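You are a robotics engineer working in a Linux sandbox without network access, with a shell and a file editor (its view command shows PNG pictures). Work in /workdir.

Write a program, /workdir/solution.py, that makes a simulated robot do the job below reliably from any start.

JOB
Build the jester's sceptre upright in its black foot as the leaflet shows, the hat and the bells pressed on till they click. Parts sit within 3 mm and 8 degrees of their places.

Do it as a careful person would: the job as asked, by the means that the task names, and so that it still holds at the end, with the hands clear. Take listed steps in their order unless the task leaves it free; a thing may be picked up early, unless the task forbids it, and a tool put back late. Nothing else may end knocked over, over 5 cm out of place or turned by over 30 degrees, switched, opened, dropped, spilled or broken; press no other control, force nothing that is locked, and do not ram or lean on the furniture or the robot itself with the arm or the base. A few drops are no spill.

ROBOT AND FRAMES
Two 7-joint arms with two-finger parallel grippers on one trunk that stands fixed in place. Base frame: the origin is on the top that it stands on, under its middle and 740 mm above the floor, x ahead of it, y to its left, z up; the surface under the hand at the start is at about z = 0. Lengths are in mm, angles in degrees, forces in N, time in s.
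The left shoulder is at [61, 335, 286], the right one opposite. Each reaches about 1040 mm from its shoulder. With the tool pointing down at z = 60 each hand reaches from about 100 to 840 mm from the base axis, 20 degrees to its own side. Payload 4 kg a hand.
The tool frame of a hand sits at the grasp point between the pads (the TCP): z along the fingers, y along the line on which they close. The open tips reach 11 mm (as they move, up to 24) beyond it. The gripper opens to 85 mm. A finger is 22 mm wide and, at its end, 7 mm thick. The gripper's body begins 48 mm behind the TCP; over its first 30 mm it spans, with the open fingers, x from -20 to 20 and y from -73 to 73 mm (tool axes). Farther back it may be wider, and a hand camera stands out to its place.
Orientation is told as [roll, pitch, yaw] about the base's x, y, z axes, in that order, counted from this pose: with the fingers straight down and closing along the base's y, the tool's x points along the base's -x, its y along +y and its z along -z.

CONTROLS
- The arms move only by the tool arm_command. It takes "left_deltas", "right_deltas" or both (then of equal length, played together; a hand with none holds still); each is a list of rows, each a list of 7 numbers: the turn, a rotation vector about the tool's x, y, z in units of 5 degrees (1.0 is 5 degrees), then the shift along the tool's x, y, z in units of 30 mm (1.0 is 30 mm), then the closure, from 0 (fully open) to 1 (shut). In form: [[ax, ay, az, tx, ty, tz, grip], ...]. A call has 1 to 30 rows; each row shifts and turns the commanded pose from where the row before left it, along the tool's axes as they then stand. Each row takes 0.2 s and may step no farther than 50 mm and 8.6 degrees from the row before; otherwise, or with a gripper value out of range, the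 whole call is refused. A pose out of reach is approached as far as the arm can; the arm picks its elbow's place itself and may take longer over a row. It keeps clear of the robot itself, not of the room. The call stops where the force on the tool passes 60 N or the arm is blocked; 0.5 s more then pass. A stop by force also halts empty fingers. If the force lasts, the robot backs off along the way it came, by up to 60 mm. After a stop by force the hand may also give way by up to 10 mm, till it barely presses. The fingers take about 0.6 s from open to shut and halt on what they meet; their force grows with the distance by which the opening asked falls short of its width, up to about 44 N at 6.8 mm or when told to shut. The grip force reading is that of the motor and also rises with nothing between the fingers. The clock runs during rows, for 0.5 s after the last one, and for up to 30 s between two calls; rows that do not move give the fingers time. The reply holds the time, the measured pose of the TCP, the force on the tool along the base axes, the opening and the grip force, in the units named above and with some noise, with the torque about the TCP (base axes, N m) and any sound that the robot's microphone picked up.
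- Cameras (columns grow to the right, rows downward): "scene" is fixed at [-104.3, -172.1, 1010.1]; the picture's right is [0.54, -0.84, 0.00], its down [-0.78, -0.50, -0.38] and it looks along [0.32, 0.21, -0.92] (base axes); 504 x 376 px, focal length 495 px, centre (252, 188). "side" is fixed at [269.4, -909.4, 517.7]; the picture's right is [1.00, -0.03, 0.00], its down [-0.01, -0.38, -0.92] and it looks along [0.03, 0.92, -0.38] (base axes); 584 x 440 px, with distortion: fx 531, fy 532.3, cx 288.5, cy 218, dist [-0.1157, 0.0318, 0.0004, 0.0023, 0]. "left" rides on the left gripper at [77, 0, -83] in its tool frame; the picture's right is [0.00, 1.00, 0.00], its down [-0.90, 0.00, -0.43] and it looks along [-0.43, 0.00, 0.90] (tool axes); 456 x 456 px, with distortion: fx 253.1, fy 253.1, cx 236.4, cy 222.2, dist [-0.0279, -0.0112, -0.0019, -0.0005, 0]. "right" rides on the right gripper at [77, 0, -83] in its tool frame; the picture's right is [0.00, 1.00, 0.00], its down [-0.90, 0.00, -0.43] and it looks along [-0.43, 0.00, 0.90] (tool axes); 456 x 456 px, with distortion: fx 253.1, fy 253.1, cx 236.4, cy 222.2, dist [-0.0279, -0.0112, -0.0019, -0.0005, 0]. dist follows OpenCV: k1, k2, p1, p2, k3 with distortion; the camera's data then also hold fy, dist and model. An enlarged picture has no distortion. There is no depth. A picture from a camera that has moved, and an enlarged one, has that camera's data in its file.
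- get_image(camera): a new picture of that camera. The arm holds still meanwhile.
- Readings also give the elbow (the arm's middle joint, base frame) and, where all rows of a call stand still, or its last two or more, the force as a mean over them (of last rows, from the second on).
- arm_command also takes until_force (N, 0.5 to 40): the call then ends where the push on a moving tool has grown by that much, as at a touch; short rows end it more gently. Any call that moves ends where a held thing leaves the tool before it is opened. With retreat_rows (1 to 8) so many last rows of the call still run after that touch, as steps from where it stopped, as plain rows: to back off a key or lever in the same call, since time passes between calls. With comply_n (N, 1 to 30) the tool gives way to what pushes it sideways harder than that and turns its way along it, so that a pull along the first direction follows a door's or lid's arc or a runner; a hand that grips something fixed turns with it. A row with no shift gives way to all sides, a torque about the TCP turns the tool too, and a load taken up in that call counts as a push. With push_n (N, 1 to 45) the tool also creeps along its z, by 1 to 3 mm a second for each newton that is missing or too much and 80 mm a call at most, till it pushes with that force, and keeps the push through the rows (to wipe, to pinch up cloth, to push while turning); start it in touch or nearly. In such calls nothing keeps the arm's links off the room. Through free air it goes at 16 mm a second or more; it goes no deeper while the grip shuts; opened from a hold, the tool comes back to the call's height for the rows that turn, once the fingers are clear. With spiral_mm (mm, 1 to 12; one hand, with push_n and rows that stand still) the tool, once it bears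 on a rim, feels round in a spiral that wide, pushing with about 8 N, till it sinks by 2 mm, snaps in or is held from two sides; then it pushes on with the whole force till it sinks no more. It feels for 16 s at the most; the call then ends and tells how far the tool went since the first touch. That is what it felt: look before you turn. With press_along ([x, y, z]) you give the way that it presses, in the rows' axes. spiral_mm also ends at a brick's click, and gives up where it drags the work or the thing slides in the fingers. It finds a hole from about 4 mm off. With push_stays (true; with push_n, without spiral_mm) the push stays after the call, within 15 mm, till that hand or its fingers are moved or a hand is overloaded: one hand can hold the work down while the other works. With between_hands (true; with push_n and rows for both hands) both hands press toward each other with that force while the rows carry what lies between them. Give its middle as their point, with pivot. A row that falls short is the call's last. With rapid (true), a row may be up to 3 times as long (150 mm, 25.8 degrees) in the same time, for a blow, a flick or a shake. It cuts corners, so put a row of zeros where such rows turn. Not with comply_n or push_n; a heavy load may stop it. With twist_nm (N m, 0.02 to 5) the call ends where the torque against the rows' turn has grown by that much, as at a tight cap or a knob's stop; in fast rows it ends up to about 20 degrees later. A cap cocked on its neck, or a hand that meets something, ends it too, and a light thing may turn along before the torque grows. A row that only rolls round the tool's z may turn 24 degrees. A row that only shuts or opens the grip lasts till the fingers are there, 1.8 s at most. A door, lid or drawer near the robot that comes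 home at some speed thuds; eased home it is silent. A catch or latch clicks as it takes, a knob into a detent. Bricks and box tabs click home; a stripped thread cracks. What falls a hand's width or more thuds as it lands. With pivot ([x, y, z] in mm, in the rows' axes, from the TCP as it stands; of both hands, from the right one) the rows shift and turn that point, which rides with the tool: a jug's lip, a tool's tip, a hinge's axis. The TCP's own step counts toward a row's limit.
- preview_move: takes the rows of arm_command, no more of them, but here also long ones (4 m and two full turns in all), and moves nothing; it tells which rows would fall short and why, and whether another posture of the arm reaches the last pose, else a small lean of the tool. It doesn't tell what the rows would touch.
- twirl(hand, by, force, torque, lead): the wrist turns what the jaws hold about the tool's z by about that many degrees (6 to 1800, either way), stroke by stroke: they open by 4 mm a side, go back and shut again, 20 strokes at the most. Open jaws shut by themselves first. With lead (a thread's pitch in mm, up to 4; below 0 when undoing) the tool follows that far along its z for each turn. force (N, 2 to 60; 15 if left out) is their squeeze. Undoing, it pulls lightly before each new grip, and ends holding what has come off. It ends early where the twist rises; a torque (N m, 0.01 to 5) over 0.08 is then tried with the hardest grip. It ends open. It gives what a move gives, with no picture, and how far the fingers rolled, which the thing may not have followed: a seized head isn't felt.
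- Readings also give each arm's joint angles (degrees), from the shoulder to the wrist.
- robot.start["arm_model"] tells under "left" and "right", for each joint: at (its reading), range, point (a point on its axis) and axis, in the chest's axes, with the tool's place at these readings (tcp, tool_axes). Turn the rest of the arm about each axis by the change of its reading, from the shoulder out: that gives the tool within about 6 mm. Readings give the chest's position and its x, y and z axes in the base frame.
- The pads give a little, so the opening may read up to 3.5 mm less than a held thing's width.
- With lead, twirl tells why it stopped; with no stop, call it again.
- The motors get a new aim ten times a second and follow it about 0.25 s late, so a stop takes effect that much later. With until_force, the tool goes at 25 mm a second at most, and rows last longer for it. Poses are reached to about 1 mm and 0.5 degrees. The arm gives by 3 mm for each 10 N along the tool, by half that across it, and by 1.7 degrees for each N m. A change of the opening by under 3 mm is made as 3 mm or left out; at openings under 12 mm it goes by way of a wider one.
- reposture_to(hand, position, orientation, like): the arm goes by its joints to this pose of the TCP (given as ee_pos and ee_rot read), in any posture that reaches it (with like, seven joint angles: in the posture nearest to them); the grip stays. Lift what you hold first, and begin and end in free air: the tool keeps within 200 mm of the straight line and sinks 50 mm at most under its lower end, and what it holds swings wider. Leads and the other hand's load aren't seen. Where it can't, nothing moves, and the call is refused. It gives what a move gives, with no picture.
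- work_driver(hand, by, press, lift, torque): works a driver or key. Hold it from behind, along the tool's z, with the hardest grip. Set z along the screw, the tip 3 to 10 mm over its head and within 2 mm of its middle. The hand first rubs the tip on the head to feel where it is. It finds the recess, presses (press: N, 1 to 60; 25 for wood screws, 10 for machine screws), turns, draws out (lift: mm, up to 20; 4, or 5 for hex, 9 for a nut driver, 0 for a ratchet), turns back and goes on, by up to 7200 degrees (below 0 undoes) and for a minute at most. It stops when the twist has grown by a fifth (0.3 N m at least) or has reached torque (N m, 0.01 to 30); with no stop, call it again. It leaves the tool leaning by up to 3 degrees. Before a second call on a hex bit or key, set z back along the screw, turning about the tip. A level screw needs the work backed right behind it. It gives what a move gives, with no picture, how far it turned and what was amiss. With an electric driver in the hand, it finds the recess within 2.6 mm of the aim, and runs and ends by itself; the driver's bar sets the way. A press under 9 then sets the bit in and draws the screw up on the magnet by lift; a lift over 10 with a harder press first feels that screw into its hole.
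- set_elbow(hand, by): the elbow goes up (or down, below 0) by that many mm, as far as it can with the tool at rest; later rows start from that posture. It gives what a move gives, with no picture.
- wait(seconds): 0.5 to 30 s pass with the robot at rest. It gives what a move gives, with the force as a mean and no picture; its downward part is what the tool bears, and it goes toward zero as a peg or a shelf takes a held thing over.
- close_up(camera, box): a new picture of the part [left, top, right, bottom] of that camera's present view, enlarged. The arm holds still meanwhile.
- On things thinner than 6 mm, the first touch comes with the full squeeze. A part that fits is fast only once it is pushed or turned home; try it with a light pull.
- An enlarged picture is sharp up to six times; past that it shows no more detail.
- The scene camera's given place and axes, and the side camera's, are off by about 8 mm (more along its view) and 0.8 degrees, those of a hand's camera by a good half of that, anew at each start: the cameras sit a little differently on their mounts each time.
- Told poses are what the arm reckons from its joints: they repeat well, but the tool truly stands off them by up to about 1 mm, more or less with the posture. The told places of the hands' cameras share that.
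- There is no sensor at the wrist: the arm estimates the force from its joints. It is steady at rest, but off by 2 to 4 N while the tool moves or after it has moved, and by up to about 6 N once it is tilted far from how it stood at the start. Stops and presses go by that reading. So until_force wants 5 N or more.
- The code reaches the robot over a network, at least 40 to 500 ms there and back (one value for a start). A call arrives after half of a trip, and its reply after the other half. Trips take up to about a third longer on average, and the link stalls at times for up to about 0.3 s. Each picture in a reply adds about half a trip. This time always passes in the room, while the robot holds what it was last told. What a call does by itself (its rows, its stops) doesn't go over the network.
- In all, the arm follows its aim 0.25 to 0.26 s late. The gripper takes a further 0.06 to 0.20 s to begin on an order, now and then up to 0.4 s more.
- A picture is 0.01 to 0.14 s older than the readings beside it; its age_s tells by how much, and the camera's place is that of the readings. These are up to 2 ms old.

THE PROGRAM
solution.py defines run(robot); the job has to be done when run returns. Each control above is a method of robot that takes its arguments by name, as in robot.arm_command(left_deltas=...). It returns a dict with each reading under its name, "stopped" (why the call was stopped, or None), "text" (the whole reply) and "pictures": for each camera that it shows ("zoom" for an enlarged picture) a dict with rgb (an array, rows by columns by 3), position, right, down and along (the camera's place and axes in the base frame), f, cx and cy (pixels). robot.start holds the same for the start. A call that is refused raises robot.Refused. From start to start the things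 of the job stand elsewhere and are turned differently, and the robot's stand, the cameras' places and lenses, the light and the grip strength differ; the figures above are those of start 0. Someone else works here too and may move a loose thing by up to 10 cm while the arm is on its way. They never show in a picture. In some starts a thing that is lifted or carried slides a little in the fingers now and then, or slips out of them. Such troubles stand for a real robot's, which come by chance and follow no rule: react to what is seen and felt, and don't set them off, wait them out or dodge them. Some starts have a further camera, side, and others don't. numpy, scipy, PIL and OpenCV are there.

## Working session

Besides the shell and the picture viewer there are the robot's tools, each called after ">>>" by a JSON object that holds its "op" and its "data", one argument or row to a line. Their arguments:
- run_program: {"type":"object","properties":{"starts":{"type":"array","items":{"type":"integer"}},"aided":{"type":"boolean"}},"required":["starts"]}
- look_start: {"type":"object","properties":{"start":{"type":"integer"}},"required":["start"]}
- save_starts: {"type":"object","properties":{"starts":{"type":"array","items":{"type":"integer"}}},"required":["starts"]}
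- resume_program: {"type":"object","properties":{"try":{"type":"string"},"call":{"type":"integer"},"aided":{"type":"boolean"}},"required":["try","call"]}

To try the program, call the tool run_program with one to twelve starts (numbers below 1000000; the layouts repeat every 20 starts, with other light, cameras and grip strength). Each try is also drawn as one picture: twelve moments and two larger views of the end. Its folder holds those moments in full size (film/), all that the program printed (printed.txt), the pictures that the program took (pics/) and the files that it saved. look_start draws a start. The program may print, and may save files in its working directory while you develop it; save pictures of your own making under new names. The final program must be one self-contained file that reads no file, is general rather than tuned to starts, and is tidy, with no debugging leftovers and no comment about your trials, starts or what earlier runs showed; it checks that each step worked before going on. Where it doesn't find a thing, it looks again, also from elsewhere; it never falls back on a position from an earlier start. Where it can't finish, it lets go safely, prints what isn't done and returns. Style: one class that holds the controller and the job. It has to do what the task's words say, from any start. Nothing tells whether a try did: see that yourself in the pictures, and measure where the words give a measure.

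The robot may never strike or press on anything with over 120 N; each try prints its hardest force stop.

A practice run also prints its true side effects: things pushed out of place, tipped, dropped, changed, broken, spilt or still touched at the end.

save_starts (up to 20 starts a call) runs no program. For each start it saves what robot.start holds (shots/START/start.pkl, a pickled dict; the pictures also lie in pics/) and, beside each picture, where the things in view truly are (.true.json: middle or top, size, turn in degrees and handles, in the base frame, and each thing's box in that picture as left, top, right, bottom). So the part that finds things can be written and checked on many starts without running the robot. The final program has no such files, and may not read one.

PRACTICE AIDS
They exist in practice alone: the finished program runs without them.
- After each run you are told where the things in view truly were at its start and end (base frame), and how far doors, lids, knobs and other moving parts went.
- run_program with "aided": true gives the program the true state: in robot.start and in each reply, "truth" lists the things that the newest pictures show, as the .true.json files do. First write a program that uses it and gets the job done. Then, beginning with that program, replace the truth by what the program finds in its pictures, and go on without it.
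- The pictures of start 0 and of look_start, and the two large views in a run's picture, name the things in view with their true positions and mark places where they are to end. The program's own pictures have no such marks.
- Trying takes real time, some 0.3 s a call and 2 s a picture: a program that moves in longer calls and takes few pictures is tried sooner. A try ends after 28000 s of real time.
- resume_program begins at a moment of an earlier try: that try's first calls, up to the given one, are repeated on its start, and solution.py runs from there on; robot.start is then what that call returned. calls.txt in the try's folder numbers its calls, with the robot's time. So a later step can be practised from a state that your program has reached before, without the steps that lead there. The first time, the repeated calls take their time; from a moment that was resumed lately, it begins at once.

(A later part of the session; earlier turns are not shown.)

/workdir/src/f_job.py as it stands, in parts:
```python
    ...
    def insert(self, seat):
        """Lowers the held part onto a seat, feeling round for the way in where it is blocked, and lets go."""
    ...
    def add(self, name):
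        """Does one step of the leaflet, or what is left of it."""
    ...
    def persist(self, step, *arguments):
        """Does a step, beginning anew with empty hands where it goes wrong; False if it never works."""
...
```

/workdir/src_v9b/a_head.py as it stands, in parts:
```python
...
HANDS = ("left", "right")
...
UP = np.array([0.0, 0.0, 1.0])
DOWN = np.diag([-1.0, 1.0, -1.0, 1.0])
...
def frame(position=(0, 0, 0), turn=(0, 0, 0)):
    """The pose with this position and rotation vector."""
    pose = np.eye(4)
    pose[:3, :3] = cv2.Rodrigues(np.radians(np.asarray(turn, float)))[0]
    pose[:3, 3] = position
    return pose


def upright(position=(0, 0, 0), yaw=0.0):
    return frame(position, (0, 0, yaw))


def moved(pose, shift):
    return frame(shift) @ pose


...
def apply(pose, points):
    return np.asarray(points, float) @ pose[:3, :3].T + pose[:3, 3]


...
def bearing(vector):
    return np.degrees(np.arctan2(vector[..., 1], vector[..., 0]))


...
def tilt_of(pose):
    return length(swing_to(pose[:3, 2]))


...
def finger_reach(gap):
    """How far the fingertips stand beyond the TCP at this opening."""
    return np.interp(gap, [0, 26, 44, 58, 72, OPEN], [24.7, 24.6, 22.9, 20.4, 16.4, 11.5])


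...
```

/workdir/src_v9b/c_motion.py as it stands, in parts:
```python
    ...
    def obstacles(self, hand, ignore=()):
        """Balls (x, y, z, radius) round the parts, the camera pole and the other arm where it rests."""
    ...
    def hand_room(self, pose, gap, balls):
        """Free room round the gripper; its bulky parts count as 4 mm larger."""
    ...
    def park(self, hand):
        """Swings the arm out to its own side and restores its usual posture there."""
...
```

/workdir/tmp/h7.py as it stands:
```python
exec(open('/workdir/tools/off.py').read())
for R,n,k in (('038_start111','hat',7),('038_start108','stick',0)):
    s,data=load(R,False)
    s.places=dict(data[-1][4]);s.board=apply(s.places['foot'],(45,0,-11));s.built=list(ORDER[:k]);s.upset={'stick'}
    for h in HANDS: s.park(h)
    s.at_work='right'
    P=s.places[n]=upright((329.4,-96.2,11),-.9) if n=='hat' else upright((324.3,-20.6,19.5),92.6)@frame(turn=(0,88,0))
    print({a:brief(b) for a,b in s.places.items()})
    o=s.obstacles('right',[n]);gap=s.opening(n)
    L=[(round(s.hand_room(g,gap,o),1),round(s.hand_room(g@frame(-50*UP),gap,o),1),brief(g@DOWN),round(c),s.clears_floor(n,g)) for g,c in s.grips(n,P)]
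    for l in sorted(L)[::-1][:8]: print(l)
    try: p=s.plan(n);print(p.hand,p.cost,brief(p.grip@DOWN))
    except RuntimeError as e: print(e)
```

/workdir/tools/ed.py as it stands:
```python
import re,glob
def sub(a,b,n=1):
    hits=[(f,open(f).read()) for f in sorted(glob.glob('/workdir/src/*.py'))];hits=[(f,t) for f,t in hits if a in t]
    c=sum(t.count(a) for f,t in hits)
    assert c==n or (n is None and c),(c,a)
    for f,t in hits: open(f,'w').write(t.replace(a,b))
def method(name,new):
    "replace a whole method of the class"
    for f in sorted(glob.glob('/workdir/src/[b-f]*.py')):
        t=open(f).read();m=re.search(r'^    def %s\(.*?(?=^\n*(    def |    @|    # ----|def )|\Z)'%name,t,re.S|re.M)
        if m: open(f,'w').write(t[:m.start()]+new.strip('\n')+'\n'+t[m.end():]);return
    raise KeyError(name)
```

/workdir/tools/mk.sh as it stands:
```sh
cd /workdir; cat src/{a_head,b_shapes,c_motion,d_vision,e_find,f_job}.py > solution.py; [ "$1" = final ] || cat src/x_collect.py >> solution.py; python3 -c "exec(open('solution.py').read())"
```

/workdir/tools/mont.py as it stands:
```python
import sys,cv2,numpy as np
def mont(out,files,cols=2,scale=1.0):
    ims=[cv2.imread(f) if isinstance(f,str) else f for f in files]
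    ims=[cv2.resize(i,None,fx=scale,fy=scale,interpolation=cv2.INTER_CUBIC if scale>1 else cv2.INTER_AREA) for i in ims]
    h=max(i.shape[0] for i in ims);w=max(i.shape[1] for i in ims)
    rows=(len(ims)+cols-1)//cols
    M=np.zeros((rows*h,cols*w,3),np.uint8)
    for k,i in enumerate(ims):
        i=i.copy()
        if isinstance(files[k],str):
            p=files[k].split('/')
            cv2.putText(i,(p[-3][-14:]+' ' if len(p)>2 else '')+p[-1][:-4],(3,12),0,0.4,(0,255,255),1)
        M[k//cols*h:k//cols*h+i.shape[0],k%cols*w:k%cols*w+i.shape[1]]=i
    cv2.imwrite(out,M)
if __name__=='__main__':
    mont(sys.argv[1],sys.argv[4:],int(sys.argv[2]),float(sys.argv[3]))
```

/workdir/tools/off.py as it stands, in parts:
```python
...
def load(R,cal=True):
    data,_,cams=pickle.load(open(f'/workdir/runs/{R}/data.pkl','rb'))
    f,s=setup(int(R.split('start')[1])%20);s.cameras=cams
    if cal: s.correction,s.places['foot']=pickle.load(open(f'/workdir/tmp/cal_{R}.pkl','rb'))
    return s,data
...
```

```bash
cd /workdir && export OMP_NUM_THREADS=1 OPENBLAS_NUM_THREADS=1 && cat > tmp/h8.py <<'E'
exec(open('/workdir/tools/off.py').read())
R,n='038_start108','stick'
s,data=load(R,False)
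s.places=dict(data[-1][4]);s.board=apply(s.places['foot'],(45,0,-11));s.upset={'stick'}
for h in HANDS: s.park(h)
s.at_work='right'
pose=s.places[n]=upright((324.3,-20.6,19.5),92.6)@frame(turn=(0,88,0))
o=s.obstacles('right',[n]);reach=finger_reach(8)
along = upright(yaw=bearing(pose[:3, 2])) @ frame(turn=(0, tilt_of(pose) - 90, 0))
for at in range(8,200,8):
    g=[moved(along, apply(pose, at * UP))@ upright((reach - 6.5) * UP, y) @ DOWN for y in(0,180)]
    print(at,[round(max(s.hand_room(x,gap,o) for x in g),1) for gap in(30,25,19,15)])
E
python3 tmp/h8.py
```

```text
8 [np.float64(2.5), np.float64(2.2), np.float64(2.2), np.float64(2.2)]
16 [np.float64(-2.1), np.float64(-0.8), np.float64(-0.8), np.float64(-0.8)]
24 [np.float64(-6.8), np.float64(-5.8), np.float64(-4.3), np.float64(-4.3)]
32 [np.float64(-13.8), np.float64(-12.1), np.float64(-9.6), np.float64(-7.8)]
40 [np.float64(-16.8), np.float64(-14.3), np.float64(-11.3), np.float64(-9.3)]
48 [np.float64(-16.8), np.float64(-14.3), np.float64(-11.3), np.float64(-9.3)]
56 [np.float64(-16.8), np.float64(-14.3), np.float64(-11.3), np.float64(-9.3)]
64 [np.float64(-15.6), np.float64(-13.5), np.float64(-10.7), np.float64(-8.8)]
72 [np.float64(-9.2), np.float64(-8.0), np.float64(-6.2), np.float64(-4.9)]
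80 [np.float64(-3.5), np.float64(-2.2), np.float64(-2.2), np.float64(-2.2)]
88 [np.float64(-2.8), np.float64(-1.2), np.float64(1.3), np.float64(2.6)]
96 [np.float64(2.3), np.float64(4.1), np.float64(5.7), np.float64(7.0)]
104 [np.float64(1.8), np.float64(1.8), np.float64(1.8), np.float64(1.8)]
112 [np.float64(-6.2), np.float64(-6.2), np.float64(-6.2), np.float64(-6.1)]
120 [np.float64(-13.9), np.float64(-14.2), np.float64(-14.1), np.float64(-12.1)]
128 [np.float64(-13.9), np.float64(-14.4), np.float64(-14.1), np.float64(-12.1)]
136 [np.float64(-13.9), np.float64(-14.4), np.float64(-14.1), np.float64(-12.1)]
144 [np.float64(-9.8), np.float64(-9.8), np.float64(-9.8), np.float64(-9.7)]
152 [np.float64(-7.2), np.float64(-7.8), np.float64(-4.8), np.float64(-2.8)]
160 [np.float64(-7.2), np.float64(-7.8), np.float64(-4.8), np.float64(-2.8)]
168 [np.float64(-7.2), np.float64(-7.8), np.float64(-4.8), np.float64(-2.8)]
176 [np.float64(-10.5), np.float64(-8.3), np.float64(-5.4), np.float64(-5.3)]
184 [np.float64(-10.7), np.float64(-8.4), np.float64(-5.4), np.float64(-5.3)]
192 [np.float64(-10.7), np.float64(-8.4), np.float64(-5.4), np.float64(-5.3)]
```

```bash
cd /workdir && export OMP_NUM_THREADS=1 OPENBLAS_NUM_THREADS=1 && python3 - <<'E'
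import sys;sys.path.insert(0,'tools')
from ed import sub
sub('product((40, 55, 68, 112, 135, 160), (0, 15, 30), (0, 180))','product((32, 44, 56, 68, 104, 116, 130, 145, 160), (0, 15, 30), (0, 180))')
E
python3 tmp/h7.py | grep -v "^(np\|^{"; grep -n "survey #342\|examine #339" runs/038_start111/log.txt; sed -n 340,347p runs/038_start111/calls.txt | cut -c1-120
cat > tmp/code6.txt <<'E'
s.upset.add('stick')
print(s.built)
print(all(s.persist(s.add,n) for n in ('hat','bell 1')))
s.persist(s.draw_back)
E
python3 tools/resume.py 038_111 88 < tmp/code6.txt
```

```text
right 135.50803236611924 (330.3,-99.9,39.7 y104.1 t24.0)
right 48.35975113482223 (319.4,87.7,42.5 y-87.4 t13.0)
182:  examine #339 right hat (337.9,-185.0,37.8 y89.7 t180.0)
183:  survey #342 right ['hat']
340 466.4 s preview_move
341 468.0 s arm_command
342 468.1 s get_image
343 468.6 s preview_move
344 470.3 s arm_command
345 470.4 s close_up
346 472.0 s preview_move
347 473.2 s arm_command
```

```bash
cd /workdir && tail -12 solution.py | cut -c1-160
```

```text
    s=Dev(r);s.data=[];s.places=places;s.correction=corr;s.calibrated=set(HANDS);s.at_work=hand;s.board=apply(places['foot'],(45,0,-11));t=time.time()
    s.built=[n for n in ORDER if n in places and n!=held and length((places[n]-places['foot'])[:2,3])<48];s.finished=list(s.built)
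    for h in HANDS: s.closure[h]=float(np.clip(1-s.gap(h)/OPEN,0,1))
    if held: s.held=SimpleNamespace(name=held,hand=hand,turn=0,rest=places[held],grasp=grasp);s.closure[hand]=1.
    try:
        s.upset.add('stick')
        print(s.built)
        print(all(s.persist(s.add,n) for n in ('hat','bell 1')))
        s.persist(s.draw_back)

    finally:
        pickle.dump((s.data,None,s.cameras),open('data.pkl','wb'));log('real',round(time.time()-t))
```

>>> {"op": "resume_program", "data": {
  "try": "038_start111",
  "call": 345,
  "aided": true
}}

```text
start 111: the program ran to its end; ended at 646 s after 120 calls; force stops 0; side effects: none; picture: runs/039_start111/film.png
truly, at the start (base frame, mm): striped stick middle [368.0, -285.0, 117.0], turned -90.0 degrees; green bead middle [259.0, 117.0, 19.0], turned 14.0 degrees; yellow bead middle [210.0, 83.0, 19.0], turned -88.0 degrees; red bead middle [291.0, 67.0, 19.0], turned -90.0 degrees; large lilac ruff middle [358.0, 40.0, 23.0], turned -90.0 degrees; small pink ruff middle [348.0, 130.0, 23.0], turned -90.0 degrees; jester head middle [359.0, -38.0, 30.0], turned 52.0 degrees; jester hat middle [338.0, -185.0, 36.0], turned -90.0 degrees; gold bell middle [281.0, -215.0, 19.0], turned -118.0 degrees; gold bell middle [221.0, -210.0, 19.0], turned -59.0 degrees; gold bell middle [262.0, -149.0, 19.0], turned -28.0 degrees; sceptre leaflet middle [566.0, -158.0, 133.0], turned -87.0 degrees; teal painting t-shirt middle [520.0, -564.0, 36.0], its own corners (two of the hem, then the upper outer ends) [[599.0, -560.0, 5.0], [527.0, -568.0, 5.0], [471.0, -466.0, 5.0], [575.0, -641.0, 5.0]], the middle of its top edge [436.0, -541.0, 9.0], 20% lying open; shirt basket middle [523.0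, -555.0, 45.0], turned 90.0 degrees; sceptre work board middle [293.0, -70.0, 18.0], turned -90.0 degrees; iron foot middle [248.0, -70.0, 26.0], turned -90.0 degrees
truly, at the end (base frame, mm): striped stick middle [248.0, -70.0, 123.0], turned -90.0 degrees; green bead middle [247.0, -70.0, 119.0], turned 6.0 degrees; yellow bead middle [248.0, -70.0, 134.0], turned -82.0 degrees; red bead middle [248.0, -70.0, 150.0], turned -95.0 degrees; large lilac ruff middle [248.0, -70.0, 162.0], turned -89.0 degrees; small pink ruff middle [247.0, -70.0, 169.0], turned -90.0 degrees; jester head middle [248.0, -70.0, 191.0], turned -89.0 degrees; jester hat middle [248.0, -70.0, 237.0], turned -89.0 degrees; gold bell middle [248.0, -70.0, 264.0], turned -118.0 degrees; gold bell middle [221.0, -210.0, 19.0], turned -59.0 degrees; gold bell middle [262.0, -149.0, 19.0], turned -28.0 degrees; folded teal t-shirt middle [263.0, -605.0, 31.0], turned -89.0 degrees; folded teal t-shirt middle [273.0, -601.0, 10.0], turned -91.0 degrees; red tape gun middle [137.0, -836.0, 29.0], turned 10.0 degrees; teal painting t-shirt middle [520.0, -564.0, 36.0], its own corners (two of the hem, then the upper outer ends) [[599.0, -560.0, 5.0], [527.0, -568.0, 5.0], [471.0, -466.0, 5.0], [575.0, -641.0, 5.0]], the middle of its top edge [436.0, -541.0, 9.0], 20% lying open; shirt basket middle [523.0, -555.0, 45.0], turned 90.0 degrees
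['stick', 'green bead', 'yellow bead', 'red bead', 'lilac ruff', 'pink ruff', 'head']
True
```

```bash
cd /workdir && grep -n "FAIL\|!\|grip \|turn_back\|let_go" runs/039_start111/log.txt | cut -c1-170 | head -30; sed -n 80,84p runs/038_start108/calls.txt; python3 tools/resume.py 038_108 17 < tmp/code5.txt; tail -8 solution.py | cut -c1-120
```

```text
9:  grip #16 hat  right 135 0 [356.  40.  40.  23.   6. 104.]
17:  let_go #39 (247.8,-69.9,212.0 y0.3 t0.0) 9.7 (247.6,-69.9,215.3 y0.4 t0.2) 35.6
21:   ! 50 arm_command heard: snap
30:  grip #69 bell 1  left 9 0 [588. -68.  37.   0.   0.  90.]
38:  let_go #93 (247.1,-70.2,256.3 y0.0 t0.0) 3.3 (247.4,-70.2,258.4 y0.1 t0.5) 16.8
42:   ! 114 arm_command heard: snap
80 127.7 s arm_command
81 127.9 s preview_move
82 130.1 s arm_command
83 130.1 s close_up
84 131.1 s preview_move
    try:
        s.places.pop('stick',None);s.upset.add('stick')
        print(s.built)
        print(s.persist(s.add,'stick'))
        s.persist(s.draw_back)

    finally:
        pickle.dump((s.data,None,s.cameras),open('data.pkl','wb'));log('real',round(time.time()-t))
```

>>> {"op": "resume_program", "data": {
  "try": "038_start108",
  "call": 83,
  "aided": true
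}}

```text
start 108: the program ran to its end; ended at 267 s after 91 calls; force stops 0; side effects: none; picture: runs/040_start108/film.png
truly, at the start (base frame, mm): striped stick middle [368.0, -185.0, 117.0], turned -90.0 degrees; green bead middle [223.0, 156.0, 19.0], turned 31.0 degrees; yellow bead middle [302.0, 109.0, 19.0], turned 80.0 degrees; red bead middle [291.0, 167.0, 19.0], turned -90.0 degrees; large lilac ruff middle [358.0, 140.0, 23.0], turned -90.0 degrees; small pink ruff middle [348.0, 230.0, 23.0], turned -90.0 degrees; jester head middle [358.0, 30.0, 30.0], turned -90.0 degrees; jester hat middle [338.0, -85.0, 36.0], turned -90.0 degrees; gold bell middle [296.0, -138.0, 19.0], turned -21.0 degrees; gold bell middle [280.0, -177.0, 19.0], turned -9.0 degrees; gold bell middle [208.0, -126.0, 19.0], turned -178.0 degrees; sceptre leaflet middle [559.0, 61.0, 133.0], turned -94.0 degrees; teal painting t-shirt middle [520.0, -464.0, 36.0], its own corners (two of the hem, then the upper outer ends) [[599.0, -460.0, 5.0], [527.0, -468.0, 5.0], [471.0, -366.0, 5.0], [575.0, -541.0, 5.0]], the middle of its top edge [436.0, -441.0, 9.0], 20% lying open; shirt basket middle [523.0, -455.0, 45.0], turned 90.0 degrees; sceptre work board middle [293.0, 30.0, 18.0], turned -90.0 degrees; iron foot middle [248.0, 30.0, 26.0], turned -90.0 degrees
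truly, at the end (base frame, mm): striped stick middle [248.0, 30.0, 123.0], turned -90.0 degrees; green bead middle [223.0, 156.0, 19.0], turned 31.0 degrees; yellow bead middle [301.0, 109.0, 19.0], turned 80.0 degrees; red bead middle [291.0, 167.0, 19.0], turned -90.0 degrees; large lilac ruff middle [357.0, 135.0, 23.0], turned -93.0 degrees; small pink ruff middle [348.0, 230.0, 23.0], turned -90.0 degrees; jester head middle [358.0, 30.0, 30.0], turned -90.0 degrees; jester hat middle [338.0, -85.0, 36.0], turned -90.0 degrees; gold bell middle [296.0, -138.0, 19.0], turned -21.0 degrees; gold bell middle [280.0, -177.0, 19.0], turned -9.0 degrees; gold bell middle [208.0, -126.0, 19.0], turned -178.0 degrees; folded teal t-shirt middle [263.0, -505.0, 31.0], turned -89.0 degrees; red tape gun middle [137.0, -736.0, 29.0], turned 10.0 degrees; folded teal t-shirt middle [273.0, -501.0, 10.0], turned -91.0 degrees; teal painting t-shirt middle [520.0, -464.0, 36.0], its own corners (two of the hem, then the upper outer ends) [[599.0, -460.0, 5.0], [527.0, -468.0, 5.0], [471.0, -366.0, 5.0], [575.0, -541.0, 5.0]], the middle of its top edge [436.0, -441.0, 9.0], 20% lying open; brown carton left top flap middle [228.0, -910.0, 8.0], turned to 0.0 degrees (shut 90.0, open 0.0)
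truly, parts that move: brown carton left top flap turns from 90 (shut) to 0 (open) degrees: 0 at the start, 0 to 0 on the way, 0 at the end
[]
True
```

```bash
cd /workdir && bash tools/mk.sh final && python3 tools/lint.py && rm -rf src_v10 && cp -r src src_v10 && grep -n "pickle\|open(\|truth\|practice\|log(" solution.py; awk 'length>120' solution.py | wc -l; md5sum solution.py
```

```text
undefined attrs set() unused {'__init__', 'build'}
unused globals set()
mount undefined {'trouble'} unused set()
persist undefined {'trouble'} unused set()
39:# A tint is log(red / green) + i log(blue / green); a hue is its angle, tolerance and least strength.
120:    red, green, blue = cv2.split(np.log(cv2.GaussianBlur(np.float32(rgb), (0, 0), 0.8) + 6))
0
e0ae6849075aa7adb4d7155a6034376c  solution.py
```

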